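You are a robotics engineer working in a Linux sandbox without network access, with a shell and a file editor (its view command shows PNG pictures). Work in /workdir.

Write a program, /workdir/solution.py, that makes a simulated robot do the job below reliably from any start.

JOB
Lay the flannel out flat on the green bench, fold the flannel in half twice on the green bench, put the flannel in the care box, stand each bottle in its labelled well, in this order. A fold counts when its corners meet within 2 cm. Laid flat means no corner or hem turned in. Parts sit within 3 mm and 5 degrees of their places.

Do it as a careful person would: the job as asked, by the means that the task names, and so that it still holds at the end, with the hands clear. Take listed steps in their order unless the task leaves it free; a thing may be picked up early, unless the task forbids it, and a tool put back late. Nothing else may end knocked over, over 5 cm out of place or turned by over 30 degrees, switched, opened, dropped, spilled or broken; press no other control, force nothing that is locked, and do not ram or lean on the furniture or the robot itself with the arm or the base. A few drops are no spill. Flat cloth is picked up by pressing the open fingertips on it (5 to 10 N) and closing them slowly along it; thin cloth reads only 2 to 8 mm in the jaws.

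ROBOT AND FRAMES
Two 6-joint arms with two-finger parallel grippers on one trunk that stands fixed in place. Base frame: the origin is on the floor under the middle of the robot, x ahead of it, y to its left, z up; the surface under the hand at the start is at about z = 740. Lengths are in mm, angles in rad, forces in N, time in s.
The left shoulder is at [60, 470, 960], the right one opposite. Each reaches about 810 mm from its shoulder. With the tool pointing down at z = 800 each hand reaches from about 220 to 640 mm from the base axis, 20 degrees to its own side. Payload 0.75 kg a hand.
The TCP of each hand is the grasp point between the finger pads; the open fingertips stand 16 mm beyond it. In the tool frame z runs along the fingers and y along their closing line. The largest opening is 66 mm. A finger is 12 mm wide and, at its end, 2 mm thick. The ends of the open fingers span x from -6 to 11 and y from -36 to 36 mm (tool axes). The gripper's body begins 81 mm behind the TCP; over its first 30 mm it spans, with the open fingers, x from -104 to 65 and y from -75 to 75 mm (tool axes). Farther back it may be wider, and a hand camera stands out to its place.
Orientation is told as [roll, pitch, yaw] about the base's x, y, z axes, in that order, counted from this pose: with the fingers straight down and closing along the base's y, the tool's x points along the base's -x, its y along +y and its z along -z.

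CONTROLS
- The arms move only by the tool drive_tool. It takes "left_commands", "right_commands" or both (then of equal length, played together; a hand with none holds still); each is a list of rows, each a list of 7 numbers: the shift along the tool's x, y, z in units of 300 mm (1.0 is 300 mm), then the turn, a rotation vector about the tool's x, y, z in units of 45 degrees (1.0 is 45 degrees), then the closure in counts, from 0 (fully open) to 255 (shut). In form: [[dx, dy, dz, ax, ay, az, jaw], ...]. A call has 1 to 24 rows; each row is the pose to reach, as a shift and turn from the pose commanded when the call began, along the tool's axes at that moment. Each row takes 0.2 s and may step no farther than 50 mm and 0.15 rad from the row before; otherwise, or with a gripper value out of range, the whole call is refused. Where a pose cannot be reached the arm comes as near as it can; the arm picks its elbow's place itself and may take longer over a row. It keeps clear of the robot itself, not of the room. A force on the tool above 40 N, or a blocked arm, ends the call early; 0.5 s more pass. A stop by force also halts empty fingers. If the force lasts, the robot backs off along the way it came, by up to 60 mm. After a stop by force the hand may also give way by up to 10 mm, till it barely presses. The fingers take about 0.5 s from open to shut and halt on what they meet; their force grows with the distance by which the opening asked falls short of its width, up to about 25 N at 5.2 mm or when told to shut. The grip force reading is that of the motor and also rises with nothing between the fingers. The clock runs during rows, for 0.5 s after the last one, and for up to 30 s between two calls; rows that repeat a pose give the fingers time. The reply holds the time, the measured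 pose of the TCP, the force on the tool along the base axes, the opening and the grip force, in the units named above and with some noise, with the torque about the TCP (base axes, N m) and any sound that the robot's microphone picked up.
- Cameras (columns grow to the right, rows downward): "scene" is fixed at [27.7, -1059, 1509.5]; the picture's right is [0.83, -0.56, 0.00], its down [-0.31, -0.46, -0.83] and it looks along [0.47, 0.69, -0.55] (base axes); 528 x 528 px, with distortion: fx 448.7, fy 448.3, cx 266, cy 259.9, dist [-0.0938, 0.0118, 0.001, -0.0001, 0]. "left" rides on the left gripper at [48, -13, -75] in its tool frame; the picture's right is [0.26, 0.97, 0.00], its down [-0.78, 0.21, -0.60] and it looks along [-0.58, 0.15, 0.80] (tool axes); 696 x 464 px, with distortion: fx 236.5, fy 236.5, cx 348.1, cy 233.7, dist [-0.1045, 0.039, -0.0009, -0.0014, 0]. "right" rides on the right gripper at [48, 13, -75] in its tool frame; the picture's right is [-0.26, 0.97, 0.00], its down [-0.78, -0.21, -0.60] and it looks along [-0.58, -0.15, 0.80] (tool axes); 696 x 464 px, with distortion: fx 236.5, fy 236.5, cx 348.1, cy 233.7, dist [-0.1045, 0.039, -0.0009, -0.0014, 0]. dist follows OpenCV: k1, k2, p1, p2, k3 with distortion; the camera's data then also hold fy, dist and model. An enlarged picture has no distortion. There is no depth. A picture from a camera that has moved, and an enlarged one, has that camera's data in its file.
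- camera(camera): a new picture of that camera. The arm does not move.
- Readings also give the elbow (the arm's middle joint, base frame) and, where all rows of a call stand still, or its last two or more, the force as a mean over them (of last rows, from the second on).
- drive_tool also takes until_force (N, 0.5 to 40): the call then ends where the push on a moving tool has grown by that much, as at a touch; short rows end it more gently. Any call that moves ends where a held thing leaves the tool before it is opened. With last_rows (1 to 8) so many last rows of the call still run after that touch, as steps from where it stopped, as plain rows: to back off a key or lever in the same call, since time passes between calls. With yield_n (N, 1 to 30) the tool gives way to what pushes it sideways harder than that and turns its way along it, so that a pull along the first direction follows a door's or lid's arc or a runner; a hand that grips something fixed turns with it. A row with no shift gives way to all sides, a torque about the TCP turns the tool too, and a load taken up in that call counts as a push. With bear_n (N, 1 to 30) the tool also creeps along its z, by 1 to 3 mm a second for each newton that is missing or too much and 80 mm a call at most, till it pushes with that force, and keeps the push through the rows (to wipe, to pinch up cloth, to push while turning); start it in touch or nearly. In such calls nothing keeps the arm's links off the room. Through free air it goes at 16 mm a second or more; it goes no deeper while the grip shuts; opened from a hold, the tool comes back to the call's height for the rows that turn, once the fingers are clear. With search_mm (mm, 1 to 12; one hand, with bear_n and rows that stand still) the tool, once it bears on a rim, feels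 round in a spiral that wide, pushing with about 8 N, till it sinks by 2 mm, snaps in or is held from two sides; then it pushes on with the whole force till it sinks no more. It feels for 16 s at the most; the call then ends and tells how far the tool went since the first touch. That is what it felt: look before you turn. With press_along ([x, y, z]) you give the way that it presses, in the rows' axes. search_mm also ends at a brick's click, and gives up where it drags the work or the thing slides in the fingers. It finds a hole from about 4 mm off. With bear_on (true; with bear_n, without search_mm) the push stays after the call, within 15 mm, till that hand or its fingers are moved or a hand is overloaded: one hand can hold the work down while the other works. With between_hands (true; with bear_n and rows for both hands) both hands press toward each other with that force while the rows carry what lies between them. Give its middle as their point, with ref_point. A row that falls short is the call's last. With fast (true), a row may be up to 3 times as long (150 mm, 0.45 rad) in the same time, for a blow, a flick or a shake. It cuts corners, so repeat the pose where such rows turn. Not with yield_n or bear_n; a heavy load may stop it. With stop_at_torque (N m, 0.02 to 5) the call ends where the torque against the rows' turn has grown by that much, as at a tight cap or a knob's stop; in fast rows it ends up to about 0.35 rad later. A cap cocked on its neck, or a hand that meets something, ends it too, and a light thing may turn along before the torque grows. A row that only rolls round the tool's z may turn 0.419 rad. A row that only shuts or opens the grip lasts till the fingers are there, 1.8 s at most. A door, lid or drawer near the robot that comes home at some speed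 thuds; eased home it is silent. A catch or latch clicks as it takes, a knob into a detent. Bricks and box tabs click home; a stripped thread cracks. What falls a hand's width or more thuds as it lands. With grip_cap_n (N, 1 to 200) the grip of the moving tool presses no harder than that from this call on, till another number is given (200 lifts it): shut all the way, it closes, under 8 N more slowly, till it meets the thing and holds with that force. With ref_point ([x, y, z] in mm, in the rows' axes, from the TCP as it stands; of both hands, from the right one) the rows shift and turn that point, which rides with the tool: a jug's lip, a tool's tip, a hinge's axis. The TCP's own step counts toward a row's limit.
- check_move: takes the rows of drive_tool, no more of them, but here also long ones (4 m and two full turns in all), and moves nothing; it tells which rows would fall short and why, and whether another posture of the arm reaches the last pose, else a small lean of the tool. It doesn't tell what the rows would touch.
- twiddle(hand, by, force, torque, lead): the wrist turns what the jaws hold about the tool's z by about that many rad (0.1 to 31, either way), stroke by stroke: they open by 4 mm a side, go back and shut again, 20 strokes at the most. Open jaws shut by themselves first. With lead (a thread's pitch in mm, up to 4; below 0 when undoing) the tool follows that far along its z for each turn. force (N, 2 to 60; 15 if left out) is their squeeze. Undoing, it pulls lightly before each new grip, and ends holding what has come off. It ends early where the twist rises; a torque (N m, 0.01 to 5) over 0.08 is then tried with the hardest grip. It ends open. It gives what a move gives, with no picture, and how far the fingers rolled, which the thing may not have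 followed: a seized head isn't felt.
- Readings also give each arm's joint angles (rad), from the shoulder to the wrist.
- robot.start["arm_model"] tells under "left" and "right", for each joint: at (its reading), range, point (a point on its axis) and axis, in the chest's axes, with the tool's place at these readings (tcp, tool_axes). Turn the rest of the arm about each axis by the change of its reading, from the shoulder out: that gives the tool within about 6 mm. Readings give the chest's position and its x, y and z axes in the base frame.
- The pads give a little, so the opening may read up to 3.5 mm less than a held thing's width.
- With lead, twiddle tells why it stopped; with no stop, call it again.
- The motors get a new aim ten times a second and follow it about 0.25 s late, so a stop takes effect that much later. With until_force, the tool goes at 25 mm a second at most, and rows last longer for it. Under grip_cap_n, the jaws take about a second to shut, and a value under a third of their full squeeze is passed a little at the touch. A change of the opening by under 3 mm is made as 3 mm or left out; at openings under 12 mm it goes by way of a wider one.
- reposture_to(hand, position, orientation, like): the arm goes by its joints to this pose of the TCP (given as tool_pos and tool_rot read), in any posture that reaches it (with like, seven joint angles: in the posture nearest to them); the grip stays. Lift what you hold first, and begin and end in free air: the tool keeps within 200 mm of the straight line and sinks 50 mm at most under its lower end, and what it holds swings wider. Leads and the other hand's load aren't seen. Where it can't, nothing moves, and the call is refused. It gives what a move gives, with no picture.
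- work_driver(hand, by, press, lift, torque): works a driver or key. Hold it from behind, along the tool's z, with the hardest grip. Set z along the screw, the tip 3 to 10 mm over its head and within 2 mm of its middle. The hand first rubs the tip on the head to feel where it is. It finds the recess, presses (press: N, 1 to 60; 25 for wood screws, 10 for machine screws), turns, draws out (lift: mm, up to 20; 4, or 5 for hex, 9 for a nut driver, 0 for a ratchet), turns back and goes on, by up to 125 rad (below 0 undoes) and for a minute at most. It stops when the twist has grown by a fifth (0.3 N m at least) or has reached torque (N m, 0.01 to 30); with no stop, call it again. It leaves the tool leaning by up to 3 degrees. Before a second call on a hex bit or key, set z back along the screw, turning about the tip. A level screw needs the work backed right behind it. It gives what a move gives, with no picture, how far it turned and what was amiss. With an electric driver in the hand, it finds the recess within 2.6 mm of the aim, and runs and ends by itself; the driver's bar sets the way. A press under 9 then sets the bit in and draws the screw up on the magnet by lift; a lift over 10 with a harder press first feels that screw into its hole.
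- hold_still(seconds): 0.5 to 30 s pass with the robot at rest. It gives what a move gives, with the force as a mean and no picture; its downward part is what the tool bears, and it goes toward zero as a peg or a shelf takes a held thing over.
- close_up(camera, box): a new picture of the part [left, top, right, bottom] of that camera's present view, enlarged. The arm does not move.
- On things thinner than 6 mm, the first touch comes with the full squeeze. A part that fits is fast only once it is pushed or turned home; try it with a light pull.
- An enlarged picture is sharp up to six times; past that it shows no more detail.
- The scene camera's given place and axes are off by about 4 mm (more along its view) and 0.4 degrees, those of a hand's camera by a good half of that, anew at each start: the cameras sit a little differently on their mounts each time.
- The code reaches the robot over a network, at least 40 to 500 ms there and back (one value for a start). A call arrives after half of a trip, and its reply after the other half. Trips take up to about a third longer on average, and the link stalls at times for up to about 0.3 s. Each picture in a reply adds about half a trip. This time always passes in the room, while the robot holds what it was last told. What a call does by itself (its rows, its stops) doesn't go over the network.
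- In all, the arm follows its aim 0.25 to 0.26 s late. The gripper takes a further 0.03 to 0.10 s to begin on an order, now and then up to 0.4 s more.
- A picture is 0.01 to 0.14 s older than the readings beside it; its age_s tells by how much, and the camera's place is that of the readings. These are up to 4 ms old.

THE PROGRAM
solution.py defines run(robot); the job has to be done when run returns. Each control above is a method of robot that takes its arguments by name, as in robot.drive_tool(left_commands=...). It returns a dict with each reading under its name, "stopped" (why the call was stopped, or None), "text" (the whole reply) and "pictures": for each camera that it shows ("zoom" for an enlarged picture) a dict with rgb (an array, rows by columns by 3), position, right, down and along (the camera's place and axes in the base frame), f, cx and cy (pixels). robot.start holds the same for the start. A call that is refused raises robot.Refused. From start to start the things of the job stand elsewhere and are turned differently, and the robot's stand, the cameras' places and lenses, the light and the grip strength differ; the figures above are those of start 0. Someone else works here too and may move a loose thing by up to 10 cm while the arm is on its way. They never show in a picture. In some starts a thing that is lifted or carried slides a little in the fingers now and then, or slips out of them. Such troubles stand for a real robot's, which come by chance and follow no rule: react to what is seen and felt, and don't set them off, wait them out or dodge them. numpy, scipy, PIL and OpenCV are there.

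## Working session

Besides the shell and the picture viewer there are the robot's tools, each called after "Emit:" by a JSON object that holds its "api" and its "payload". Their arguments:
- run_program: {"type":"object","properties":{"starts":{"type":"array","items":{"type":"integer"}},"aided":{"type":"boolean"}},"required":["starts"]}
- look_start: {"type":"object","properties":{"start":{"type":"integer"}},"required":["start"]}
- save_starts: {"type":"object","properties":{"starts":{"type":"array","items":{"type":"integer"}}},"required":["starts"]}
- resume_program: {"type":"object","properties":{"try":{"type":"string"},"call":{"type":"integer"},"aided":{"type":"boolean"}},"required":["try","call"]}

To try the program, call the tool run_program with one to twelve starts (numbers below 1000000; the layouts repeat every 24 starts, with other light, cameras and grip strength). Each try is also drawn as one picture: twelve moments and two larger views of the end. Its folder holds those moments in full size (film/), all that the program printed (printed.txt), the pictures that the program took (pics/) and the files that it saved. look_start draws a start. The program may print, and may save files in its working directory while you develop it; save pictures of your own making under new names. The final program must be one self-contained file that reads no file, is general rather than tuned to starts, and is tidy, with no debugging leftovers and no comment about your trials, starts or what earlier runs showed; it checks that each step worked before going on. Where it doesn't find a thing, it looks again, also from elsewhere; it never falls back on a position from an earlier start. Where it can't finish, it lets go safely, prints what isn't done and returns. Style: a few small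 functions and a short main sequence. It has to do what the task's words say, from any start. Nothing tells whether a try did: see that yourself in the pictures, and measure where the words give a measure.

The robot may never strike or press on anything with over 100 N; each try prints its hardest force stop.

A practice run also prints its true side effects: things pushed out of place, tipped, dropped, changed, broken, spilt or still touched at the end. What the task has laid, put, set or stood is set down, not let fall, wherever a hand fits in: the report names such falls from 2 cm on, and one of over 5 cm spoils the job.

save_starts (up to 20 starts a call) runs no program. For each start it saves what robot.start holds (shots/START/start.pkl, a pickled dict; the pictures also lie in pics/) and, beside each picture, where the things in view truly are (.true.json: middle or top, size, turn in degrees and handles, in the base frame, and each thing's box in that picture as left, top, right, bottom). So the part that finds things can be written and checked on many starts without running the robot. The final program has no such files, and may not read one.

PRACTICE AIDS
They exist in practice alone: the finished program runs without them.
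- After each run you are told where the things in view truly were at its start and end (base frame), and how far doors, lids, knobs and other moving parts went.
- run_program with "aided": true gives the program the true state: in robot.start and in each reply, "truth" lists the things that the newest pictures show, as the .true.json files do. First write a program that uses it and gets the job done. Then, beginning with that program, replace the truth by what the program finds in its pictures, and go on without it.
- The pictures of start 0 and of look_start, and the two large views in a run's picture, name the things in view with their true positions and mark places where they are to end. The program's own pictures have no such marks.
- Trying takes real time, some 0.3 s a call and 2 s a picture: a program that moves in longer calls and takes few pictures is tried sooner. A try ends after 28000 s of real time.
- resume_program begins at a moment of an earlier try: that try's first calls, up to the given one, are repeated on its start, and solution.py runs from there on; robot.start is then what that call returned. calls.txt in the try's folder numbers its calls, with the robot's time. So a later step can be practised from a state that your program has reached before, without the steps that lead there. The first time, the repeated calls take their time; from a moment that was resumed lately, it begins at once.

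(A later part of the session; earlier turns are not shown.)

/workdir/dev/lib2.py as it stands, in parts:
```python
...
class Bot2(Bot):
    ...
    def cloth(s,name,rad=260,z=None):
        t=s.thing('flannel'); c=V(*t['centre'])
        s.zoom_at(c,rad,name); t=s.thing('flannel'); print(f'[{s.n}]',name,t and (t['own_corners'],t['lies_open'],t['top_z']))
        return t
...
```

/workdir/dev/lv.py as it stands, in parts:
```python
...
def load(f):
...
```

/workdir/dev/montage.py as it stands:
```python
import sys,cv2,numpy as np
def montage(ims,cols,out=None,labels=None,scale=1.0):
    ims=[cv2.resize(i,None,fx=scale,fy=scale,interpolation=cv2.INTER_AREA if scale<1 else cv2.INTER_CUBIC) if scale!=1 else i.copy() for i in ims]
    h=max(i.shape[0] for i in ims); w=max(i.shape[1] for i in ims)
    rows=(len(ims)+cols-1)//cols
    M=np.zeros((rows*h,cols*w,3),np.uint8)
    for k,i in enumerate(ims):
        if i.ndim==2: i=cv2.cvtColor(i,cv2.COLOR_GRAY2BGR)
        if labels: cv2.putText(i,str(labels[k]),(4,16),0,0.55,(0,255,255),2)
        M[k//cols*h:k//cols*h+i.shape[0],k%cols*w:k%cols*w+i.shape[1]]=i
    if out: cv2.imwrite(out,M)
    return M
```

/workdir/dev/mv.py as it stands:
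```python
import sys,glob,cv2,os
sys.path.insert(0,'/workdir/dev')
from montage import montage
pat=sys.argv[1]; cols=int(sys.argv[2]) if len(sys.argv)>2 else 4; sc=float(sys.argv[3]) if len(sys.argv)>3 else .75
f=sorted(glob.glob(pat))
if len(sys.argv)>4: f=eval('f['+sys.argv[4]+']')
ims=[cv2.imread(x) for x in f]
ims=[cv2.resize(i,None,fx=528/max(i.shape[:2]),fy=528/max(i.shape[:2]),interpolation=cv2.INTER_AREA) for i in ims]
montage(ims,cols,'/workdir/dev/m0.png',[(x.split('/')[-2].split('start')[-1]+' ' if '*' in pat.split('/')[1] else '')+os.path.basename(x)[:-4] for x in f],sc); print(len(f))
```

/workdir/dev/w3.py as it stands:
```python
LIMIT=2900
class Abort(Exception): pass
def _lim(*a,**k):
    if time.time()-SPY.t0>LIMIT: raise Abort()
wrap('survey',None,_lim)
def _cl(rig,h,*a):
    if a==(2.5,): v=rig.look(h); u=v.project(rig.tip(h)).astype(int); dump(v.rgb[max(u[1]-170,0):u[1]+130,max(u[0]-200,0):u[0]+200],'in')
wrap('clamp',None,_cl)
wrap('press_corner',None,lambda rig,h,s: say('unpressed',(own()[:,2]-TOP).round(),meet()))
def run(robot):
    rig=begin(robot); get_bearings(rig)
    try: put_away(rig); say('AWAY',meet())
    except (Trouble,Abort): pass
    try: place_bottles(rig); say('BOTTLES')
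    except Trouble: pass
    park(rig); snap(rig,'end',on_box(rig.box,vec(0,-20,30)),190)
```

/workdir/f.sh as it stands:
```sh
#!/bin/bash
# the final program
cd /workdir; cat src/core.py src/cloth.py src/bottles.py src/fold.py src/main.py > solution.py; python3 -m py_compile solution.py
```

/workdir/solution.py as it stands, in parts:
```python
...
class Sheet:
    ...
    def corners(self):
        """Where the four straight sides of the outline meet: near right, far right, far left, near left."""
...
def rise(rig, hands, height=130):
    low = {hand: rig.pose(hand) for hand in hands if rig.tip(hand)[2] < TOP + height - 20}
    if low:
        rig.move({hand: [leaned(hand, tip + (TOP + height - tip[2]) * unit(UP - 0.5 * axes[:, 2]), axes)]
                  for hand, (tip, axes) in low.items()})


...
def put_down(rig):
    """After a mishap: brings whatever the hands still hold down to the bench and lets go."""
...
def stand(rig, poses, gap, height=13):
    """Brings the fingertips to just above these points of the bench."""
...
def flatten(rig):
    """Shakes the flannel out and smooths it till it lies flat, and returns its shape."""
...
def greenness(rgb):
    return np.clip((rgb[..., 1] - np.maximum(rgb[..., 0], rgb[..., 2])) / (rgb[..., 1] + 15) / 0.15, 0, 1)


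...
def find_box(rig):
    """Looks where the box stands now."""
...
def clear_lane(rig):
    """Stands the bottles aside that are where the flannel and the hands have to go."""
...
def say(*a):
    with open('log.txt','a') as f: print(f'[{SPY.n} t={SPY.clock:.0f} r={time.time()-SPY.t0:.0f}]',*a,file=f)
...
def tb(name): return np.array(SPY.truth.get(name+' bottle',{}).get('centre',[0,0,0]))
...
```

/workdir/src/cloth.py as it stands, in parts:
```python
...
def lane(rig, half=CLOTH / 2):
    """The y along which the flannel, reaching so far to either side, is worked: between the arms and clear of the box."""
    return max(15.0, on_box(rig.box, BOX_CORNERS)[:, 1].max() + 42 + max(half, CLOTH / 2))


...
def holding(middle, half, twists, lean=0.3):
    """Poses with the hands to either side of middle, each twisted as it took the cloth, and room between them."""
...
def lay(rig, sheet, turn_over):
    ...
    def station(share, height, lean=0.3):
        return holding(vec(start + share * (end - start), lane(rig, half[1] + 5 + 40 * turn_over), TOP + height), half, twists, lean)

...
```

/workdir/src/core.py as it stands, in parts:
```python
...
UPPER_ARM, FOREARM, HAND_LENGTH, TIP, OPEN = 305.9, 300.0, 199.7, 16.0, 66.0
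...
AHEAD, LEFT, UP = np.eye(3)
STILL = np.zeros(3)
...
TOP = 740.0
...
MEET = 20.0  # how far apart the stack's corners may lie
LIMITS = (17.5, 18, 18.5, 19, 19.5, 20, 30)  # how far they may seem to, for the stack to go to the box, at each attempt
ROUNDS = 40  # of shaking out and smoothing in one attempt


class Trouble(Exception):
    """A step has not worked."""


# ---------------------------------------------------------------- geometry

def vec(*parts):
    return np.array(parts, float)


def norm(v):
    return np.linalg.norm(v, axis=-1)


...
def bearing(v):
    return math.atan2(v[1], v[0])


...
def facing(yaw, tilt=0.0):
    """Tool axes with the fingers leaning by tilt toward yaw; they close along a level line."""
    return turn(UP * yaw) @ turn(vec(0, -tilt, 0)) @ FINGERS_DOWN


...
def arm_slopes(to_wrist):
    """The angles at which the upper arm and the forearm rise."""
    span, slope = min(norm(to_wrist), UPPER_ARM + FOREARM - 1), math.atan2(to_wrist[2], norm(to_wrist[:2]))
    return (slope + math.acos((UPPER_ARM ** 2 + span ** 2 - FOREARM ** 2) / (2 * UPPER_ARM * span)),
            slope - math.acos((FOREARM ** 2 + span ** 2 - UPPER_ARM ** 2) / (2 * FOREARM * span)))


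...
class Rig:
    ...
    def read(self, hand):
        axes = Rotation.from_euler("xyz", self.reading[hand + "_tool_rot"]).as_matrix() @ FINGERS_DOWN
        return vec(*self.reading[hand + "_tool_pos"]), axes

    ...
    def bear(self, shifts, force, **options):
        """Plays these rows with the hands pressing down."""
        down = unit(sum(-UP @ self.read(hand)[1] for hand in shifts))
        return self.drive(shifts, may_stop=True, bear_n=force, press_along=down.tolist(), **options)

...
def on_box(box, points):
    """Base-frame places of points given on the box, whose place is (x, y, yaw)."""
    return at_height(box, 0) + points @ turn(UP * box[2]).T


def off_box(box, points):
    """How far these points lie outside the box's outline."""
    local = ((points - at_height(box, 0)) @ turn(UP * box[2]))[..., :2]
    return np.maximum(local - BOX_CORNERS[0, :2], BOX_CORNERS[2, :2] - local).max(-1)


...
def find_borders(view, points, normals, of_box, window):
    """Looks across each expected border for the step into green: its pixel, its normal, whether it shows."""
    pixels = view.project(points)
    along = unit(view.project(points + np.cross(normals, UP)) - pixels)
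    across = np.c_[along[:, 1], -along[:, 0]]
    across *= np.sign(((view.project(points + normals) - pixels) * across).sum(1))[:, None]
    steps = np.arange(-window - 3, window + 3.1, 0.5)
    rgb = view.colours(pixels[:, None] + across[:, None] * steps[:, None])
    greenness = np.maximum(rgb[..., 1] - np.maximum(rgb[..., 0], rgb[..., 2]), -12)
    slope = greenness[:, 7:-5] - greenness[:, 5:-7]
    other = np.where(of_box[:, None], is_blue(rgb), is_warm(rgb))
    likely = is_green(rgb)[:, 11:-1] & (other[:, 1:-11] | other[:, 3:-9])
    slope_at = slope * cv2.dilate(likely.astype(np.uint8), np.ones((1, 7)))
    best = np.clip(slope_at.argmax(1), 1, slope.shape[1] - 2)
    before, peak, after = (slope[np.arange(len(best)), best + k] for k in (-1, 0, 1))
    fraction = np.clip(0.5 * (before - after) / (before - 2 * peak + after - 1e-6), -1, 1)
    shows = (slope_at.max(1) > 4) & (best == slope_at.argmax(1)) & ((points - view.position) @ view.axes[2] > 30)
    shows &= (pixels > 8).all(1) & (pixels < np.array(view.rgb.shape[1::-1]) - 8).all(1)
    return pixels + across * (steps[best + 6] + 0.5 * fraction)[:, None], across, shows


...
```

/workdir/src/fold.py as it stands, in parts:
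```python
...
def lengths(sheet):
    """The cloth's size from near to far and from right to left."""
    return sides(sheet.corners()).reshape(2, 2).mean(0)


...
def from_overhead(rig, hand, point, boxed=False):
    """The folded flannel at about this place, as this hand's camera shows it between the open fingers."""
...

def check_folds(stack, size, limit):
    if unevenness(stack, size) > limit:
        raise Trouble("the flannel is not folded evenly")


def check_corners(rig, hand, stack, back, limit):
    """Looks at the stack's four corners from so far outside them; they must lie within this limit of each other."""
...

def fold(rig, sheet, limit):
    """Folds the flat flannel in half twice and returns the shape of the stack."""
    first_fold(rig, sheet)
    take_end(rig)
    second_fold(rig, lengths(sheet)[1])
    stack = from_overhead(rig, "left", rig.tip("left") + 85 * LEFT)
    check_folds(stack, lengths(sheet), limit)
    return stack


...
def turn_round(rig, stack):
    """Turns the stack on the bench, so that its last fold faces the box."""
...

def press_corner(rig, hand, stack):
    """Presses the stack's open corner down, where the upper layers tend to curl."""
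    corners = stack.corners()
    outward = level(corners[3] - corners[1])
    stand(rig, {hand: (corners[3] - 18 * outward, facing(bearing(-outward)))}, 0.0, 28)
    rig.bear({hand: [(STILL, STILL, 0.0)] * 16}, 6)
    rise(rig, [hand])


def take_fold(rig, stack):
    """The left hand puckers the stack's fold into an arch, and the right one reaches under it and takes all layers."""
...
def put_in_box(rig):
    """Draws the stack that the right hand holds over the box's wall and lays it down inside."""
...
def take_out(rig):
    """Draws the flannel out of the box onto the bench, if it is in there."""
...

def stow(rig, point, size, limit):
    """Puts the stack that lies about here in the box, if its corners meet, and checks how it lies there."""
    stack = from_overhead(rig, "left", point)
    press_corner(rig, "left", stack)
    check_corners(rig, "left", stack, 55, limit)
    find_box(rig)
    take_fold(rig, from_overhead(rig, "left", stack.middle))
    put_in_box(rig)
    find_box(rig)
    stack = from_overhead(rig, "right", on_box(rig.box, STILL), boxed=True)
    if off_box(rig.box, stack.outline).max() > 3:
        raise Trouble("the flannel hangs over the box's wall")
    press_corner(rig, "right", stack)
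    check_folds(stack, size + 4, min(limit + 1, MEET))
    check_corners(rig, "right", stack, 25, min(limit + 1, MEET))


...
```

```bash
cd /workdir; sed -E "s/ t=[0-9]+ r=[0-9]+//; s/\.0//g" runs/114_start78/log.txt | cut -c1-170; python3 dev/mv.py "runs/114_*/v*_[a-e].jpg" 5 0.6
```

```text
[2] begin [[353, 215, 744], [356, 220, 741], [357, 204, 762], [358, 214, 756]] open 0.26 top 764 [7, 12, 13, 16, 21, 26]
[26] clamp right 8.4
[29] taken [[349, 188, 744], [351, 193, 741], [349, 176, 757], [352, 189, 752]] open 0.26 top 768 [6, 9, 12, 14, 18, 23]
[29] gaps [66.1, 8]
[30] a tip [  3.7 454.1  13.4] [[-71, 582, 4], [-69, 587, 1], [-71, 570, 17], [-68, 583, 12]] [6, 9, 12, 14, 18, 23]
[32] b tip [  1.6 152.9  70.7] [[-74, 250, 3], [-72, 255, 1], [-76, 238, 15], [-72, 252, 11]] [6, 8, 10, 15, 17, 22]
[34] c tip [ 2.7 71.1 71.9] [[-67, 181, 4], [-65, 185, 1], [-71, 169, 13], [-65, 183, 8]] [5, 5, 7, 16, 16, 21]
[36] c tip [-3.3 10.3 53.4] [[-75, 128, 14], [-72, 128, 7], [-80, 123, 40], [-73, 139, 30]] [8, 20, 20, 26, 27, 34]
[38] c tip [ -0.1 -13.9  49.5] [[-75, 103, 16], [-75, 104, 14], [-80, 86, 21], [-74, 104, 20]] [2, 4, 6, 18, 19, 20]
[40] c tip [ -0.9 -35.5  45. ] [[-74, 89, 7], [-73, 91, 5], [-79, 70, 20], [-74, 88, 18]] [3, 11, 13, 19, 24, 26]
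[42] c tip [  1.5 -58.7  25.8] [[-74, 74, 7], [-73, 75, 5], [-79, 54, 20], [-74, 73, 18]] [2, 11, 13, 20, 24, 26]
[44] d tip [  2.1 -59.4  25.6] [[-74, 74, 7], [-73, 75, 5], [-79, 55, 20], [-74, 73, 18]] [2, 11, 13, 19, 24, 26]
[46] e tip [  -2.6 -100.4  120.5] [[-74, 74, 7], [-73, 75, 5], [-79, 55, 20], [-74, 73, 18]] [2, 11, 13, 19, 24, 26]
9
```

View /workdir/dev/m0.png

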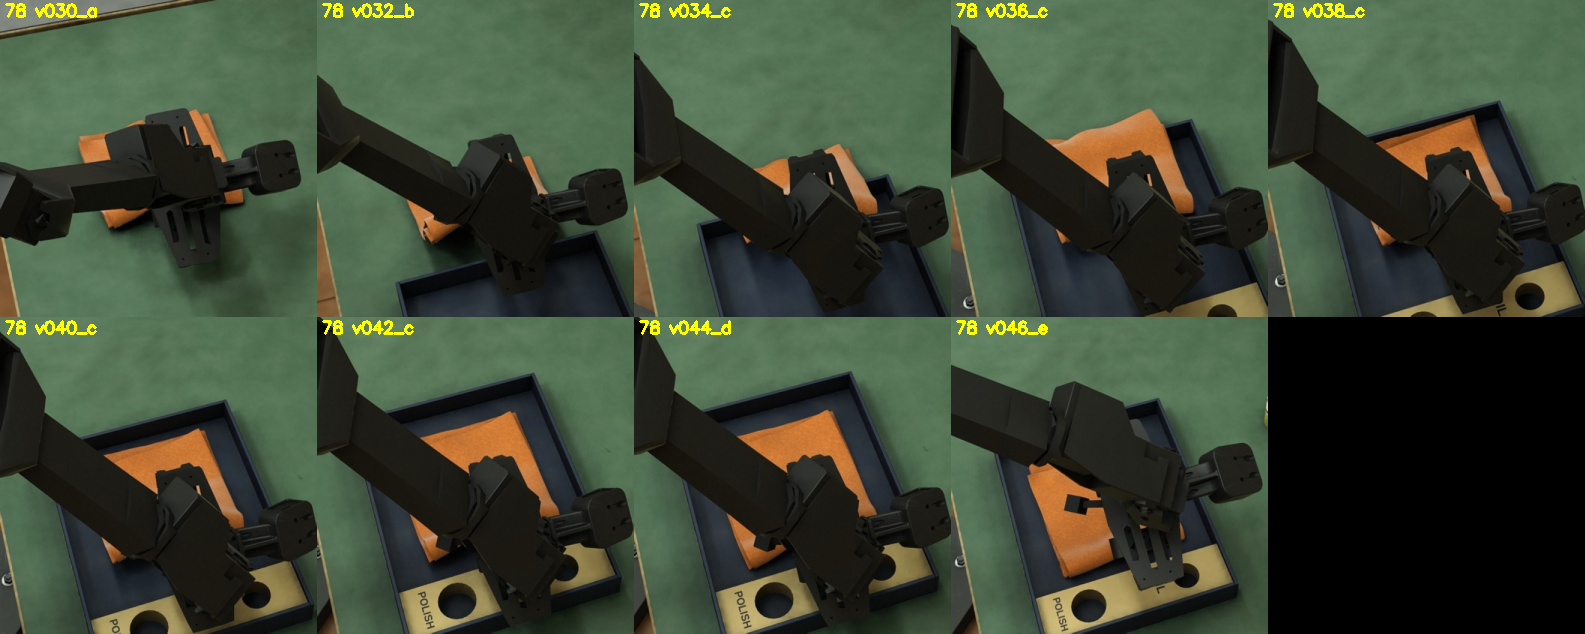

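```bash
cd /workdir && python3 - <<'E'
p='src/fold.py'; s=open(p).read()
s=s.replace('''    press_corner(rig, "right", stack)
''','')
s=s.replace('press_corner(rig, "left", stack)','press_corner(rig, stack)')
s=s.replace('''def press_corner(rig, hand, stack):''','def press_corner(rig, stack):')
s=s.replace('''    stand(rig, {hand: (corners[3] - 18 * outward, facing(bearing(-outward)))}, 0.0, 28)
    rig.bear({hand: [(STILL, STILL, 0.0)] * 16}, 6)
    rise(rig, [hand])''','''    stand(rig, {"left": (corners[3] - 18 * outward, facing(bearing(-outward)))}, 0.0, 26)
    rig.bear({"left": [(STILL, STILL, 0.0)] * 16}, 6)
    rise(rig, ["left"])''')
s=s.replace('''def fold(rig, sheet, limit):''','def fold(rig, sheet):').replace('check_folds(stack, lengths(sheet), limit)','check_folds(stack, lengths(sheet), tolerance(rig))')
s=s.replace('''def check_folds(''','''def tolerance(rig):
    """How far apart the corners may seem to lie for the stack to go to the box; the margin shrinks as time runs out."""
    return np.interp(rig.reading["clock"], [0, 0.8 * PATIENCE, PATIENCE], [MEET - 3, MEET, MEET + 6])


def check_folds(''')
a=s.index('def stow')
s=s[:a]+'''def stow(rig, point, size):
    """Puts the stack that lies about here in the box, if its corners meet, and checks how it lies there."""
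    stack = from_overhead(rig, "left", point)
    press_corner(rig, stack)
    check_corners(rig, "left", stack, 55, tolerance(rig))
    find_box(rig)
    take_fold(rig, from_overhead(rig, "left", stack.middle))
    put_in_box(rig)
    find_box(rig)
    stack, limit = from_overhead(rig, "right", on_box(rig.box, STILL), boxed=True), min(tolerance(rig) + 1, MEET)
    if off_box(rig.box, stack.outline).max() > 3:
        raise Trouble("the flannel hangs over the box's wall")
    check_folds(stack, size + 4, limit)  # it lies a little looser in the box
    check_corners(rig, "right", stack, 25, limit)


def put_away(rig):
    """Lays the flannel flat, folds it and puts it in the box; after a mishap, it begins again."""
    for attempt in range(ATTEMPTS):
        try:
            if attempt:
                find_box(rig)
                take_out(rig)
            clear_lane(rig)
            sheet = flatten(rig)
            stack = fold(rig, sheet)
            turn_round(rig, stack)
            return stow(rig, stack.middle + 40 * AHEAD, lengths(sheet))
        except Trouble as trouble:
            reason = trouble
            put_down(rig)
        if rig.reading["clock"] > PATIENCE:
            break
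    raise Trouble(f"the flannel does not lie neatly folded in the box ({reason})")
'''
open(p,'w').write(s)
p='src/core.py'; s=open(p).read()
s=s.replace('''LIMITS = (17.5, 18, 18.5, 19, 19.5, 20, 30)  # how far they may seem to, for the stack to go to the box, at each attempt
ROUNDS = 40  # of shaking out and smoothing in one attempt
''','''
# How long to go on: rounds of flattening in an attempt, attempts, and the time (s) after which none is begun.
ROUNDS, ATTEMPTS, PATIENCE = 25, 12, 3000.0
''')
open(p,'w').write(s)
p='dev/w3.py'; s=open(p).read()
s=s.replace("lambda rig,h,s: say('unpressed'","lambda rig,s: say('unpressed'")
open(p,'w').write(s)
E
./f.sh; python3 -m pyflakes solution.py 2>&1 | head; awk 'length>130' solution.py | wc -l; wc -l solution.py; python3 - <<'E'
import ast,re,builtins,symtable
s=open('/workdir/solution.py').read(); t=ast.parse(s)
top={n.name for n in t.body if isinstance(n,(ast.FunctionDef,ast.ClassDef))}|{x.id for n in t.body if isinstance(n,ast.Assign) for g in n.targets for x in ast.walk(g) if isinstance(x,ast.Name)}|{'copy','math','cv2','np','least_squares','Rotation'}
def walk(tb):
    for sy in tb.get_symbols():
        if sy.is_global() and sy.is_referenced() and sy.get_name() not in top and not hasattr(builtins,sy.get_name()): print('undefined',tb.get_name(),sy.get_name())
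        if tb.get_type()=='function' and sy.is_local() and sy.get_name() in top and tb.get_name()!='top': print('shadows',tb.get_name(),sy.get_name())
    for c in tb.get_children(): walk(c)
walk(symtable.symtable(s,'s','exec'))
for n in sorted(top):
    if len(re.findall(r'\b'+n+r'\b',s))<2: print('unused',n)
# arity
sig={n.name:(len(n.args.args)-len(n.args.defaults),len(n.args.args) if not n.args.vararg else 99) for n in t.body if isinstance(n,ast.FunctionDef)}
for c in ast.walk(t):
    if isinstance(c,ast.Call) and isinstance(c.func,ast.Name) and c.func.id in sig and not any(isinstance(a,ast.Starred) for a in c.args):
        k=len(c.args)+len(c.keywords)
        if not sig[c.func.id][0]<=k<=sig[c.func.id][1]: print('arity',c.func.id,c.lineno)
E
grep -n "clock" runs/110_start100/calls.txt | head -2; python3 - <<'E'
import pickle,glob
d=pickle.load(open(glob.glob('/workdir/shots/*/start.pkl')[0],'rb')); print([k for k in d][:8], d['clock'])
E
```

```text
python3.13: No module named pyflakes
1
1706 solution.py
undefined top hand
shadows arm_slopes span
shadows find_borders greenness
shadows fit_borders spread
shadows find_bench spread
shadows calibrate spread
unused run
['stopped', 'text', 'clock', 'left_tool_pos', 'left_tool_rot', 'left_ft_force', 'left_moment', 'left_finger_gap'] 0.0
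```

```bash
cd /workdir && python3 - <<'E'
import re
p='src/core.py'; s=open(p).read()
s=re.sub(r'\bspread\b(?! over)','scatter',s)
s=s.replace('''    span, slope = min(norm(to_wrist), UPPER_ARM + FOREARM - 1), math.atan2(to_wrist[2], norm(to_wrist[:2]))
    return (slope + math.acos((UPPER_ARM ** 2 + span ** 2 - FOREARM ** 2) / (2 * UPPER_ARM * span)),
            slope - math.acos((FOREARM ** 2 + span ** 2 - UPPER_ARM ** 2) / (2 * FOREARM * span)))''','''    reach, slope = min(norm(to_wrist), UPPER_ARM + FOREARM - 1), math.atan2(to_wrist[2], norm(to_wrist[:2]))
    return (slope + math.acos((UPPER_ARM ** 2 + reach ** 2 - FOREARM ** 2) / (2 * UPPER_ARM * reach)),
            slope - math.acos((FOREARM ** 2 + reach ** 2 - UPPER_ARM ** 2) / (2 * FOREARM * reach)))''')
s=s.replace('''    greenness = np.maximum(rgb[..., 1] - np.maximum(rgb[..., 0], rgb[..., 2]), -12)
    slope = greenness[:, 7:-5] - greenness[:, 5:-7]''','''    green = np.maximum(rgb[..., 1] - np.maximum(rgb[..., 0], rgb[..., 2]), -12)
    slope = green[:, 7:-5] - green[:, 5:-7]''')
s=s.replace('''    """A step has not worked."""
''','''    """A step has not worked."""


MISHAPS = Trouble, ValueError  # the latter comes of a shape in a picture that makes no sense
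''')
open(p,'w').write(s)
p='src/fold.py'; s=open(p).read()
s=s.replace('        except Trouble as trouble:\n            reason = trouble\n            put_down','        except MISHAPS as trouble:\n            reason = trouble\n            put_down')
open(p,'w').write(s)
p='src/main.py'; s=open(p).read()
s=s.replace('''        except Trouble as trouble:
            reason''','''        except MISHAPS as trouble:
            reason''').replace('''        except Trouble as trouble:
            print("Not done''','''        except MISHAPS as trouble:
            print("Not done''')
open(p,'w').write(s)
p='src/cloth.py'; s=open(p).read()
s=s.replace('''        return holding(vec(start + share * (end - start), lane(rig, half[1] + 5 + 40 * turn_over), TOP + height), half, twists, lean)''','''        point = vec(start + share * (end - start), lane(rig, half[1] + 5 + 40 * turn_over), TOP + height)
        return holding(point, half, twists, lean)''')
open(p,'w').write(s)
E
./f.sh; grep -n "scatter\|spread" solution.py | cut -c1-140; tail -32 solution.py; cp solution.py dev/final1.py
```

```text
305:        Speed changes are spread over ease rows; five rows keep a hanging cloth from swinging."""
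460:def fit_borders(views, model, guess, scatter, windows):
474:            return np.concatenate([*parts, (trial - guess) / scatter * max(window / 4, 2)])
476:        fit = least_squares(misfit, values, x_scale=scatter, loss="soft_l1", f_scale=window / 6, max_nfev=6)
511:    scatter = vec(*[0.007] * 3, *[4] * 3, *[30] * 4, 0.1)
512:    values, rest = fit_borders(views, model, guess, scatter, (20, 12, 6, 4, 3))
555:    scatter = np.repeat([0.04, 0.05, 6, 0.005, 2.5, 0.005], 3)
557:                                        np.zeros(18), scatter, (30, 18, 10, 6, 4, 3))
953:           for hand, (point, axes) in poses.items()}  # pressing spreads an arm a little
1533:def spread(view, corner, outward):
1564:    if spread(rig.look_close(hand, grid(corners[3] - 15 * outward, 50, 100).reshape(-1, 3)), corners[3], outward) > limit:
        if rig.reading["clock"] > PATIENCE:
            break
    raise Trouble(f"the flannel does not lie neatly folded in the box ({reason})")


# ---------------------------------------------------------------- the job

def get_bearings(rig):
    """Finds the bench, the box and the arms' errors, with the hands elsewhere at each new look."""
    for choice in range(3):
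        try:
            park(rig, choice=choice)
            find_bench(rig)
            for hand in HANDS:
                calibrate(rig, hand)
            return
        except MISHAPS as trouble:
            reason = trouble
    raise Trouble(reason)


def run(robot):
    rig = Rig(robot)
    try:
        get_bearings(rig)
    except Trouble as trouble:
        return print("Nothing is done:", trouble)
    for step in (put_away, place_bottles, park):
        try:
            step(rig)
        except MISHAPS as trouble:
            print("Not done:", trouble)
```

Emit:
{"api": "run_program", "payload": {"starts": [108,109,110,111,112,113,114,115,116,117,118,119], "aided": false}}

```text
start 108: the program ran to its end; ended at 3277 s after 2008 calls; force stops 0; side effects: none; picture: runs/115_start108/film.png
truly, at the start (base frame, mm): flannel middle [478.0, 189.0, 765.0], its own corners [[521.0, 176.0, 741.0], [460.0, 90.0, 741.0], [436.0, 146.0, 742.0], [483.0, 332.0, 741.0]], 24% lying open; green bench top [498.0, -80.0, 740.0], turned -90.0 degrees; care box top [368.0, -344.0, 744.0], turned -90.0 degrees; polish bottle middle [622.0, -233.0, 791.0], turned 86.0 degrees; oil bottle middle [704.0, -268.0, 785.0], turned 151.0 degrees; saddle middle [408.0, -880.0, 747.0], turned -95.0 degrees; height wheel middle [363.0, -945.0, 744.0], turned -90.0 degrees; saddle middle [458.0, -880.0, 747.0], turned -91.0 degrees; saddle middle [508.0, -880.0, 747.0], turned -87.0 degrees; tailpiece middle [473.0, -935.0, 747.0], turned -92.0 degrees; saddle middle [558.0, -880.0, 747.0], turned -83.0 degrees; bridge bar middle [473.0, -995.0, 745.0], turned -88.0 degrees
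truly, at the end (base frame, mm): flannel middle [361.0, -358.0, 750.0], its own corners [[278.0, -288.0, 749.0], [284.0, -302.0, 752.0], [286.0, -299.0, 752.0], [281.0, -292.0, 745.0]], 26% lying open; green bench top [498.0, -80.0, 740.0], turned -90.0 degrees; care box top [371.0, -346.0, 744.0], turned -90.0 degrees; polish bottle middle [319.0, -478.0, 795.0], turned 61.0 degrees; oil bottle middle [430.0, -477.0, 789.0], turned 133.0 degrees; care box middle [371.0, -372.0, 756.0], turned -90.0 degrees; blue lead middle [299.0, 650.0, 743.0]; blue plug middle [416.0, 710.0, 747.0], turned -90.0 degrees; white plug middle [410.0, 759.0, 746.0], turned -90.0 degrees; blue plug middle [416.0, 590.0, 747.0], turned -90.0 degrees
Not done: the flannel does not lie neatly folded in the box (the flannel is not folded evenly)

start 109: the program ran to its end; ended at 3863 s after 2042 calls; force stops 0; side effects: none; picture: runs/115_start109/film.png
truly, at the start (base frame, mm): flannel middle [464.0, 234.0, 765.0], its own corners [[506.0, 218.0, 741.0], [471.0, 122.0, 749.0], [418.0, 205.0, 741.0], [458.0, 384.0, 756.0]], 23% lying open; green bench top [498.0, -80.0, 740.0], turned -90.0 degrees; care box top [368.0, -344.0, 744.0], turned -90.0 degrees; polish bottle middle [613.0, -206.0, 791.0], turned -37.0 degrees; oil bottle middle [668.0, -443.0, 785.0], turned -127.0 degrees; saddle middle [408.0, -880.0, 747.0], turned -95.0 degrees; height wheel middle [363.0, -945.0, 744.0], turned -90.0 degrees; saddle middle [458.0, -880.0, 747.0], turned -91.0 degrees; saddle middle [508.0, -880.0, 747.0], turned -87.0 degrees; tailpiece middle [473.0, -935.0, 747.0], turned -92.0 degrees; saddle middle [558.0, -880.0, 747.0], turned -83.0 degrees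; bridge bar middle [473.0, -995.0, 745.0], turned -88.0 degrees
truly, at the end (base frame, mm): flannel middle [363.0, 152.0, 746.0], its own corners [[419.0, 59.0, 767.0], [423.0, 72.0, 741.0], [424.0, 84.0, 761.0], [431.0, 89.0, 755.0]], 27% lying open; green bench top [498.0, -80.0, 740.0], turned -90.0 degrees; care box top [368.0, -344.0, 744.0], turned -90.0 degrees; polish bottle middle [317.0, -475.0, 795.0], turned -63.0 degrees; oil bottle middle [426.0, -475.0, 789.0], turned -130.0 degrees; care box middle [368.0, -370.0, 756.0], turned -90.0 degrees; blue lead middle [299.0, 650.0, 743.0]; blue plug middle [416.0, 710.0, 747.0], turned -90.0 degrees; white plug middle [410.0, 759.0, 746.0], turned -90.0 degrees; blue plug middle [416.0, 590.0, 747.0], turned -90.0 degrees
Not done: the flannel does not lie neatly folded in the box (the flannel is not folded evenly)

start 110: the program ran to its end; ended at 2283 s after 1510 calls; force stops 0; side effects: none; picture: runs/115_start110/film.png
truly, at the start (base frame, mm): flannel middle [449.0, 288.0, 760.0], its own corners [[500.0, 277.0, 741.0], [446.0, 199.0, 741.0], [367.0, 279.0, 749.0], [436.0, 430.0, 741.0]], 23% lying open; green bench top [548.0, 20.0, 740.0], turned -90.0 degrees; care box top [418.0, -244.0, 744.0], turned -90.0 degrees; polish bottle middle [581.0, -433.0, 791.0], turned -155.0 degrees; oil bottle middle [648.0, -292.0, 785.0], turned 88.0 degrees; saddle middle [458.0, -780.0, 747.0], turned -95.0 degrees; height wheel middle [413.0, -845.0, 744.0], turned -90.0 degrees; saddle middle [508.0, -780.0, 747.0], turned -91.0 degrees; tailpiece middle [523.0, -835.0, 747.0], turned -92.0 degrees; saddle middle [558.0, -780.0, 747.0], turned -87.0 degrees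; bridge bar middle [523.0, -895.0, 745.0], turned -88.0 degrees; saddle middle [608.0, -780.0, 747.0], turned -83.0 degrees; wooden thumb rest middle [628.0, -865.0, 748.0], turned -90.0 degrees
truly, at the end (base frame, mm): flannel middle [414.0, -257.0, 750.0], its own corners [[349.0, -179.0, 745.0], [357.0, -181.0, 754.0], [341.0, -181.0, 756.0], [339.0, -189.0, 755.0]], 26% lying open; green bench top [548.0, 20.0, 740.0], turned -90.0 degrees; care box top [418.0, -254.0, 744.0], turned -92.0 degrees; polish bottle middle [581.0, -433.0, 791.0], turned -155.0 degrees; oil bottle middle [648.0, -292.0, 785.0], turned 88.0 degrees; care box middle [417.0, -280.0, 756.0], turned -92.0 degrees; blue lead middle [349.0, 750.0, 743.0]; blue plug middle [466.0, 690.0, 747.0], turned -90.0 degrees; blue plug middle [466.0, 810.0, 747.0], turned -90.0 degrees; white plug middle [460.0, 859.0, 746.0], turned -90.0 degrees; saddle middle [458.0, -780.0, 747.0], turned -95.0 degrees
Not done: not every bottle is seen standing in its well

start 111: the program ran to its end; ended at 2699 s after 1507 calls; force stops 0; side effects: none; picture: runs/115_start111/film.png
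truly, at the start (base frame, mm): flannel middle [359.0, 308.0, 767.0], its own corners [[405.0, 288.0, 741.0], [361.0, 200.0, 741.0], [317.0, 288.0, 741.0], [342.0, 450.0, 767.0]], 20% lying open; green bench top [498.0, 20.0, 740.0], turned -90.0 degrees; care box top [368.0, -244.0, 744.0], turned -90.0 degrees; polish bottle middle [571.0, -374.0, 791.0], turned 156.0 degrees; oil bottle middle [582.0, -58.0, 785.0], turned 55.0 degrees; care box middle [368.0, -270.0, 756.0], turned -90.0 degrees
truly, at the end (base frame, mm): flannel middle [361.0, -255.0, 751.0], its own corners [[286.0, -184.0, 747.0], [285.0, -187.0, 756.0], [283.0, -184.0, 745.0], [300.0, -189.0, 749.0]], 25% lying open; green bench top [498.0, 20.0, 740.0], turned -90.0 degrees; care box top [364.0, -251.0, 744.0], turned -88.0 degrees; polish bottle middle [316.0, -384.0, 795.0], turned 164.0 degrees; oil bottle middle [427.0, -380.0, 789.0], turned 30.0 degrees; blue plug middle [416.0, 690.0, 747.0], turned -90.0 degrees; care box middle [365.0, -277.0, 756.0], turned -88.0 degrees; blue lead middle [299.0, 750.0, 743.0]; blue plug middle [416.0, 810.0, 747.0], turned -90.0 degrees; white plug middle [410.0, 859.0, 746.0], turned -90.0 degrees; saddle middle [408.0, -780.0, 747.0], turned -95.0 degrees; saddle middle [458.0, -780.0, 747.0], turned -91.0 degrees

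start 112: the program ran to its end; ended at 1051 s after 629 calls; force stops 0; side effects: none; picture: runs/115_start112/film.png
truly, at the start (base frame, mm): flannel middle [432.0, 366.0, 761.0], its own corners [[471.0, 359.0, 741.0], [432.0, 270.0, 745.0], [371.0, 322.0, 747.0], [386.0, 498.0, 741.0]], 23% lying open; green bench top [498.0, 20.0, 740.0], turned -90.0 degrees; care box top [368.0, -244.0, 744.0], turned -90.0 degrees; polish bottle middle [532.0, -155.0, 791.0], turned -52.0 degrees; oil bottle middle [616.0, -323.0, 785.0], turned 44.0 degrees; saddle middle [408.0, -780.0, 747.0], turned -95.0 degrees; saddle middle [458.0, -780.0, 747.0], turned -91.0 degrees; height wheel middle [363.0, -845.0, 744.0], turned -90.0 degrees; saddle middle [508.0, -780.0, 747.0], turned -87.0 degrees; tailpiece middle [473.0, -835.0, 747.0], turned -92.0 degrees; saddle middle [558.0, -780.0, 747.0], turned -83.0 degrees; bridge bar middle [473.0, -895.0, 745.0], turned -88.0 degrees; wooden thumb rest middle [578.0, -865.0, 748.0], turned -90.0 degrees
truly, at the end (base frame, mm): flannel middle [381.0, -251.0, 749.0], its own corners [[317.0, -174.0, 745.0], [326.0, -170.0, 746.0], [316.0, -174.0, 749.0], [313.0, -176.0, 749.0]], 25% lying open; green bench top [498.0, 20.0, 740.0], turned -90.0 degrees; care box top [371.0, -244.0, 744.0], turned -89.0 degrees; polish bottle middle [322.0, -375.0, 795.0], turned -65.0 degrees; oil bottle middle [432.0, -374.0, 789.0], turned 44.0 degrees; care box middle [371.0, -270.0, 756.0], turned -89.0 degrees; blue plug middle [416.0, 690.0, 747.0], turned -90.0 degrees; blue lead middle [299.0, 750.0, 743.0]

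start 113: the program ran to its end; ended at 1459 s after 836 calls; force stops 0; side effects: none; picture: runs/115_start113/film.png
truly, at the start (base frame, mm): flannel middle [385.0, 196.0, 764.0], its own corners [[425.0, 187.0, 741.0], [365.0, 105.0, 741.0], [322.0, 176.0, 741.0], [371.0, 345.0, 755.0]], 22% lying open; green bench top [498.0, -80.0, 740.0], turned -90.0 degrees; care box top [368.0, -344.0, 744.0], turned -90.0 degrees; polish bottle middle [663.0, -259.0, 791.0], turned -25.0 degrees; oil bottle middle [545.0, -346.0, 785.0], turned -8.0 degrees; care box middle [368.0, -370.0, 756.0], turned -90.0 degrees
truly, at the end (base frame, mm): flannel middle [366.0, -340.0, 749.0], its own corners [[308.0, -259.0, 748.0], [308.0, -256.0, 747.0], [309.0, -256.0, 754.0], [309.0, -252.0, 753.0]], 26% lying open; green bench top [498.0, -80.0, 740.0], turned -90.0 degrees; care box top [369.0, -346.0, 744.0], turned -90.0 degrees; polish bottle middle [318.0, -478.0, 795.0], turned -44.0 degrees; oil bottle middle [429.0, -476.0, 789.0], turned -24.0 degrees; care box middle [369.0, -372.0, 756.0], turned -90.0 degrees; blue lead middle [299.0, 650.0, 743.0]; blue plug middle [416.0, 590.0, 747.0], turned -90.0 degrees

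start 114: the program ran to its end; ended at 3655 s after 1890 calls; force stops 0; side effects: none; picture: runs/115_start114/film.png
truly, at the start (base frame, mm): flannel middle [461.0, 294.0, 762.0], its own corners [[525.0, 290.0, 741.0], [500.0, 189.0, 743.0], [392.0, 263.0, 745.0], [475.0, 431.0, 741.0]], 25% lying open; green bench top [598.0, 20.0, 740.0], turned -90.0 degrees; care box top [468.0, -244.0, 744.0], turned -90.0 degrees; polish bottle middle [680.0, -194.0, 791.0], turned -58.0 degrees; oil bottle middle [502.0, -76.0, 785.0], turned -84.0 degrees; saddle middle [508.0, -780.0, 747.0], turned -95.0 degrees; height wheel middle [463.0, -845.0, 744.0], turned -90.0 degrees; saddle middle [558.0, -780.0, 747.0], turned -91.0 degrees; tailpiece middle [573.0, -835.0, 747.0], turned -92.0 degrees; saddle middle [608.0, -780.0, 747.0], turned -87.0 degrees; bridge bar middle [573.0, -895.0, 745.0], turned -88.0 degrees; saddle middle [658.0, -780.0, 747.0], turned -83.0 degrees; wooden thumb rest middle [678.0, -865.0, 748.0], turned -90.0 degrees
truly, at the end (base frame, mm): flannel middle [401.0, 116.0, 747.0], its own corners [[450.0, 44.0, 741.0], [477.0, 59.0, 741.0], [470.0, 28.0, 750.0], [472.0, 51.0, 741.0]], 28% lying open; green bench top [598.0, 20.0, 740.0], turned -90.0 degrees; care box top [485.0, -435.0, 744.0], turned -127.0 degrees; polish bottle middle [366.0, -509.0, 795.0], turned -89.0 degrees; oil bottle middle [454.0, -576.0, 789.0], turned -138.0 degrees; care box middle [470.0, -456.0, 756.0], turned -127.0 degrees; blue plug middle [516.0, 690.0, 747.0], turned -90.0 degrees; blue lead middle [399.0, 750.0, 743.0]
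Not done: the flannel does not lie neatly folded in the box (the flannel is not folded evenly)

start 115: the program ran to its end; ended at 705 s after 437 calls; force stops 0; side effects: none; picture: runs/115_start115/film.png
truly, at the start (base frame, mm): flannel middle [453.0, 260.0, 764.0], its own corners [[490.0, 243.0, 741.0], [412.0, 180.0, 741.0], [406.0, 223.0, 741.0], [419.0, 386.0, 769.0]], 22% lying open; green bench top [548.0, -30.0, 740.0], turned -90.0 degrees; care box top [418.0, -294.0, 744.0], turned -90.0 degrees; polish bottle middle [687.0, -327.0, 791.0], turned 180.0 degrees; oil bottle middle [577.0, -341.0, 785.0], turned -72.0 degrees; saddle middle [458.0, -830.0, 747.0], turned -95.0 degrees; height wheel middle [413.0, -895.0, 744.0], turned -90.0 degrees; saddle middle [508.0, -830.0, 747.0], turned -91.0 degrees; tailpiece middle [523.0, -885.0, 747.0], turned -92.0 degrees; saddle middle [558.0, -830.0, 747.0], turned -87.0 degrees
truly, at the end (base frame, mm): flannel middle [416.0, -298.0, 748.0], its own corners [[348.0, -222.0, 746.0], [345.0, -224.0, 745.0], [346.0, -222.0, 754.0], [348.0, -223.0, 748.0]], 26% lying open; green bench top [548.0, -30.0, 740.0], turned -90.0 degrees; care box top [418.0, -294.0, 744.0], turned -90.0 degrees; polish bottle middle [365.0, -426.0, 795.0], turned 176.0 degrees; oil bottle middle [475.0, -426.0, 789.0], turned -79.0 degrees; care box middle [418.0, -320.0, 756.0], turned -90.0 degrees

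start 116: the program ran to its end; ended at 3897 s after 2192 calls; force stops 0; side effects: none; picture: runs/115_start116/film.png
truly, at the start (base frame, mm): flannel middle [374.0, 155.0, 759.0], its own corners [[452.0, 127.0, 741.0], [391.0, 50.0, 742.0], [314.0, 143.0, 741.0], [475.0, 264.0, 748.0]], 30% lying open; green bench top [498.0, -80.0, 740.0], turned -90.0 degrees; care box top [368.0, -344.0, 744.0], turned -90.0 degrees; polish bottle middle [747.0, -300.0, 791.0], turned -159.0 degrees; oil bottle middle [559.0, -325.0, 785.0], turned -60.0 degrees; saddle middle [408.0, -880.0, 747.0], turned -95.0 degrees; height wheel middle [363.0, -945.0, 744.0], turned -90.0 degrees; saddle middle [458.0, -880.0, 747.0], turned -91.0 degrees; saddle middle [508.0, -880.0, 747.0], turned -87.0 degrees; tailpiece middle [473.0, -935.0, 747.0], turned -92.0 degrees; saddle middle [558.0, -880.0, 747.0], turned -83.0 degrees; bridge bar middle [473.0, -995.0, 745.0], turned -88.0 degrees
truly, at the end (base frame, mm): flannel middle [430.0, 132.0, 746.0], its own corners [[347.0, 191.0, 744.0], [361.0, 213.0, 751.0], [347.0, 189.0, 741.0], [374.0, 207.0, 749.0]], 27% lying open; green bench top [498.0, -80.0, 740.0], turned -90.0 degrees; care box top [370.0, -344.0, 744.0], turned -89.0 degrees; polish bottle middle [319.0, -476.0, 795.0], turned -123.0 degrees; oil bottle middle [430.0, -475.0, 789.0], turned -77.0 degrees; blue plug middle [416.0, 590.0, 747.0], turned -90.0 degrees; blue lead middle [299.0, 650.0, 743.0]; care box middle [370.0, -370.0, 756.0], turned -89.0 degrees; blue plug middle [416.0, 710.0, 747.0], turned -90.0 degrees; white plug middle [409.0, 759.0, 746.0], turned -90.0 degrees
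Not done: the flannel does not lie neatly folded in the box (the corners of the folded flannel do not meet)

start 117: the program ran to its end; ended at 1579 s after 948 calls; force stops 0; side effects: none; picture: runs/115_start117/film.png
truly, at the start (base frame, mm): flannel middle [438.0, 212.0, 766.0], its own corners [[482.0, 210.0, 741.0], [453.0, 115.0, 741.0], [422.0, 167.0, 743.0], [412.0, 361.0, 748.0]], 23% lying open; green bench top [548.0, -30.0, 740.0], turned -90.0 degrees; care box top [418.0, -294.0, 744.0], turned -90.0 degrees; polish bottle middle [650.0, -289.0, 791.0], turned 113.0 degrees; oil bottle middle [662.0, -366.0, 785.0], turned -59.0 degrees; saddle middle [458.0, -830.0, 747.0], turned -95.0 degrees; saddle middle [508.0, -830.0, 747.0], turned -91.0 degrees; tailpiece middle [523.0, -885.0, 747.0], turned -92.0 degrees; saddle middle [558.0, -830.0, 747.0], turned -87.0 degrees; bridge bar middle [523.0, -945.0, 745.0], turned -88.0 degrees; saddle middle [608.0, -830.0, 747.0], turned -83.0 degrees; wooden thumb rest middle [628.0, -915.0, 748.0], turned -90.0 degrees
truly, at the end (base frame, mm): flannel middle [417.0, -293.0, 749.0], its own corners [[353.0, -207.0, 754.0], [356.0, -219.0, 760.0], [350.0, -218.0, 745.0], [350.0, -224.0, 747.0]], 26% lying open; green bench top [548.0, -30.0, 740.0], turned -90.0 degrees; care box top [418.0, -297.0, 744.0], turned -89.0 degrees; polish bottle middle [369.0, -429.0, 795.0], turned 119.0 degrees; oil bottle middle [479.0, -427.0, 789.0], turned -70.0 degrees; blue plug middle [466.0, 640.0, 747.0], turned -90.0 degrees; blue lead middle [349.0, 700.0, 743.0]; care box middle [419.0, -323.0, 756.0], turned -89.0 degrees; blue plug middle [466.0, 760.0, 747.0],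 turned -90.0 degrees

start 118: the program ran to its end; ended at 713 s after 423 calls; force stops 0; side effects: none; picture: runs/115_start118/film.png
truly, at the start (base frame, mm): flannel middle [372.0, 298.0, 759.0], its own corners [[403.0, 265.0, 741.0], [331.0, 192.0, 741.0], [291.0, 307.0, 747.0], [441.0, 428.0, 750.0]], 25% lying open; green bench top [498.0, 20.0, 740.0], turned -90.0 degrees; care box top [368.0, -244.0, 744.0], turned -90.0 degrees; polish bottle middle [594.0, -344.0, 791.0], turned -138.0 degrees; oil bottle middle [500.0, -67.0, 785.0], turned -89.0 degrees; saddle middle [408.0, -780.0, 747.0], turned -95.0 degrees; saddle middle [458.0, -780.0, 747.0], turned -91.0 degrees; height wheel middle [363.0, -845.0, 744.0], turned -90.0 degrees; saddle middle [508.0, -780.0, 747.0], turned -87.0 degrees; tailpiece middle [473.0, -835.0, 747.0], turned -92.0 degrees; saddle middle [558.0, -780.0, 747.0], turned -83.0 degrees; bridge bar middle [473.0, -895.0, 745.0], turned -88.0 degrees; wooden thumb rest middle [578.0, -865.0, 748.0], turned -90.0 degrees
truly, at the end (base frame, mm): flannel middle [377.0, -249.0, 748.0], its own corners [[316.0, -168.0, 752.0], [319.0, -168.0, 745.0], [313.0, -174.0, 759.0], [317.0, -168.0, 753.0]], 26% lying open; green bench top [498.0, 20.0, 740.0], turned -90.0 degrees; care box top [370.0, -245.0, 744.0], turned -89.0 degrees; polish bottle middle [320.0, -377.0, 795.0], turned -131.0 degrees; oil bottle middle [430.0, -376.0, 789.0], turned -116.0 degrees; care box middle [371.0, -271.0, 756.0], turned -89.0 degrees; blue plug middle [416.0, 690.0, 747.0], turned -90.0 degrees; blue lead middle [299.0, 750.0, 743.0]

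start 119: the program ran to its end; ended at 560 s after 375 calls; force stops 0; side effects: none; picture: runs/115_start119/film.png
truly, at the start (base frame, mm): flannel middle [481.0, 212.0, 763.0], its own corners [[515.0, 192.0, 741.0], [446.0, 121.0, 745.0], [416.0, 186.0, 741.0], [515.0, 359.0, 742.0]], 26% lying open; green bench top [498.0, -80.0, 740.0], turned -90.0 degrees; care box top [368.0, -344.0, 744.0], turned -90.0 degrees; polish bottle middle [528.0, -308.0, 791.0], turned 105.0 degrees; oil bottle middle [637.0, -235.0, 785.0], turned 59.0 degrees; saddle middle [408.0, -880.0, 747.0], turned -95.0 degrees; saddle middle [458.0, -880.0, 747.0], turned -91.0 degrees; height wheel middle [363.0, -945.0, 744.0], turned -90.0 degrees; saddle middle [508.0, -880.0, 747.0], turned -87.0 degrees; tailpiece middle [473.0, -935.0, 747.0], turned -92.0 degrees
truly, at the end (base frame, mm): flannel middle [363.0, -349.0, 748.0], its own corners [[289.0, -274.0, 748.0], [295.0, -277.0, 747.0], [296.0, -278.0, 745.0], [288.0, -278.0, 751.0]], 26% lying open; green bench top [498.0, -80.0, 740.0], turned -90.0 degrees; care box top [368.0, -344.0, 744.0], turned -90.0 degrees; polish bottle middle [317.0, -476.0, 795.0], turned 85.0 degrees; oil bottle middle [428.0, -475.0, 789.0], turned 33.0 degrees; blue plug middle [416.0, 590.0, 747.0], turned -90.0 degrees; blue lead middle [299.0, 650.0, 743.0]; blue plug middle [416.0, 710.0, 747.0], turned -90.0 degrees; saddle middle [408.0, -880.0, 747.0], turned -95.0 degrees; white plug middle [409.0, 759.0, 746.0], turned -90.0 degrees; care box middle [369.0, -370.0, 756.0], turned -90.0 degrees; height wheel middle [363.0, -945.0, 744.0], turned -90.0 degrees; saddle middle [458.0, -880.0,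 747.0], turned -91.0 degrees
```

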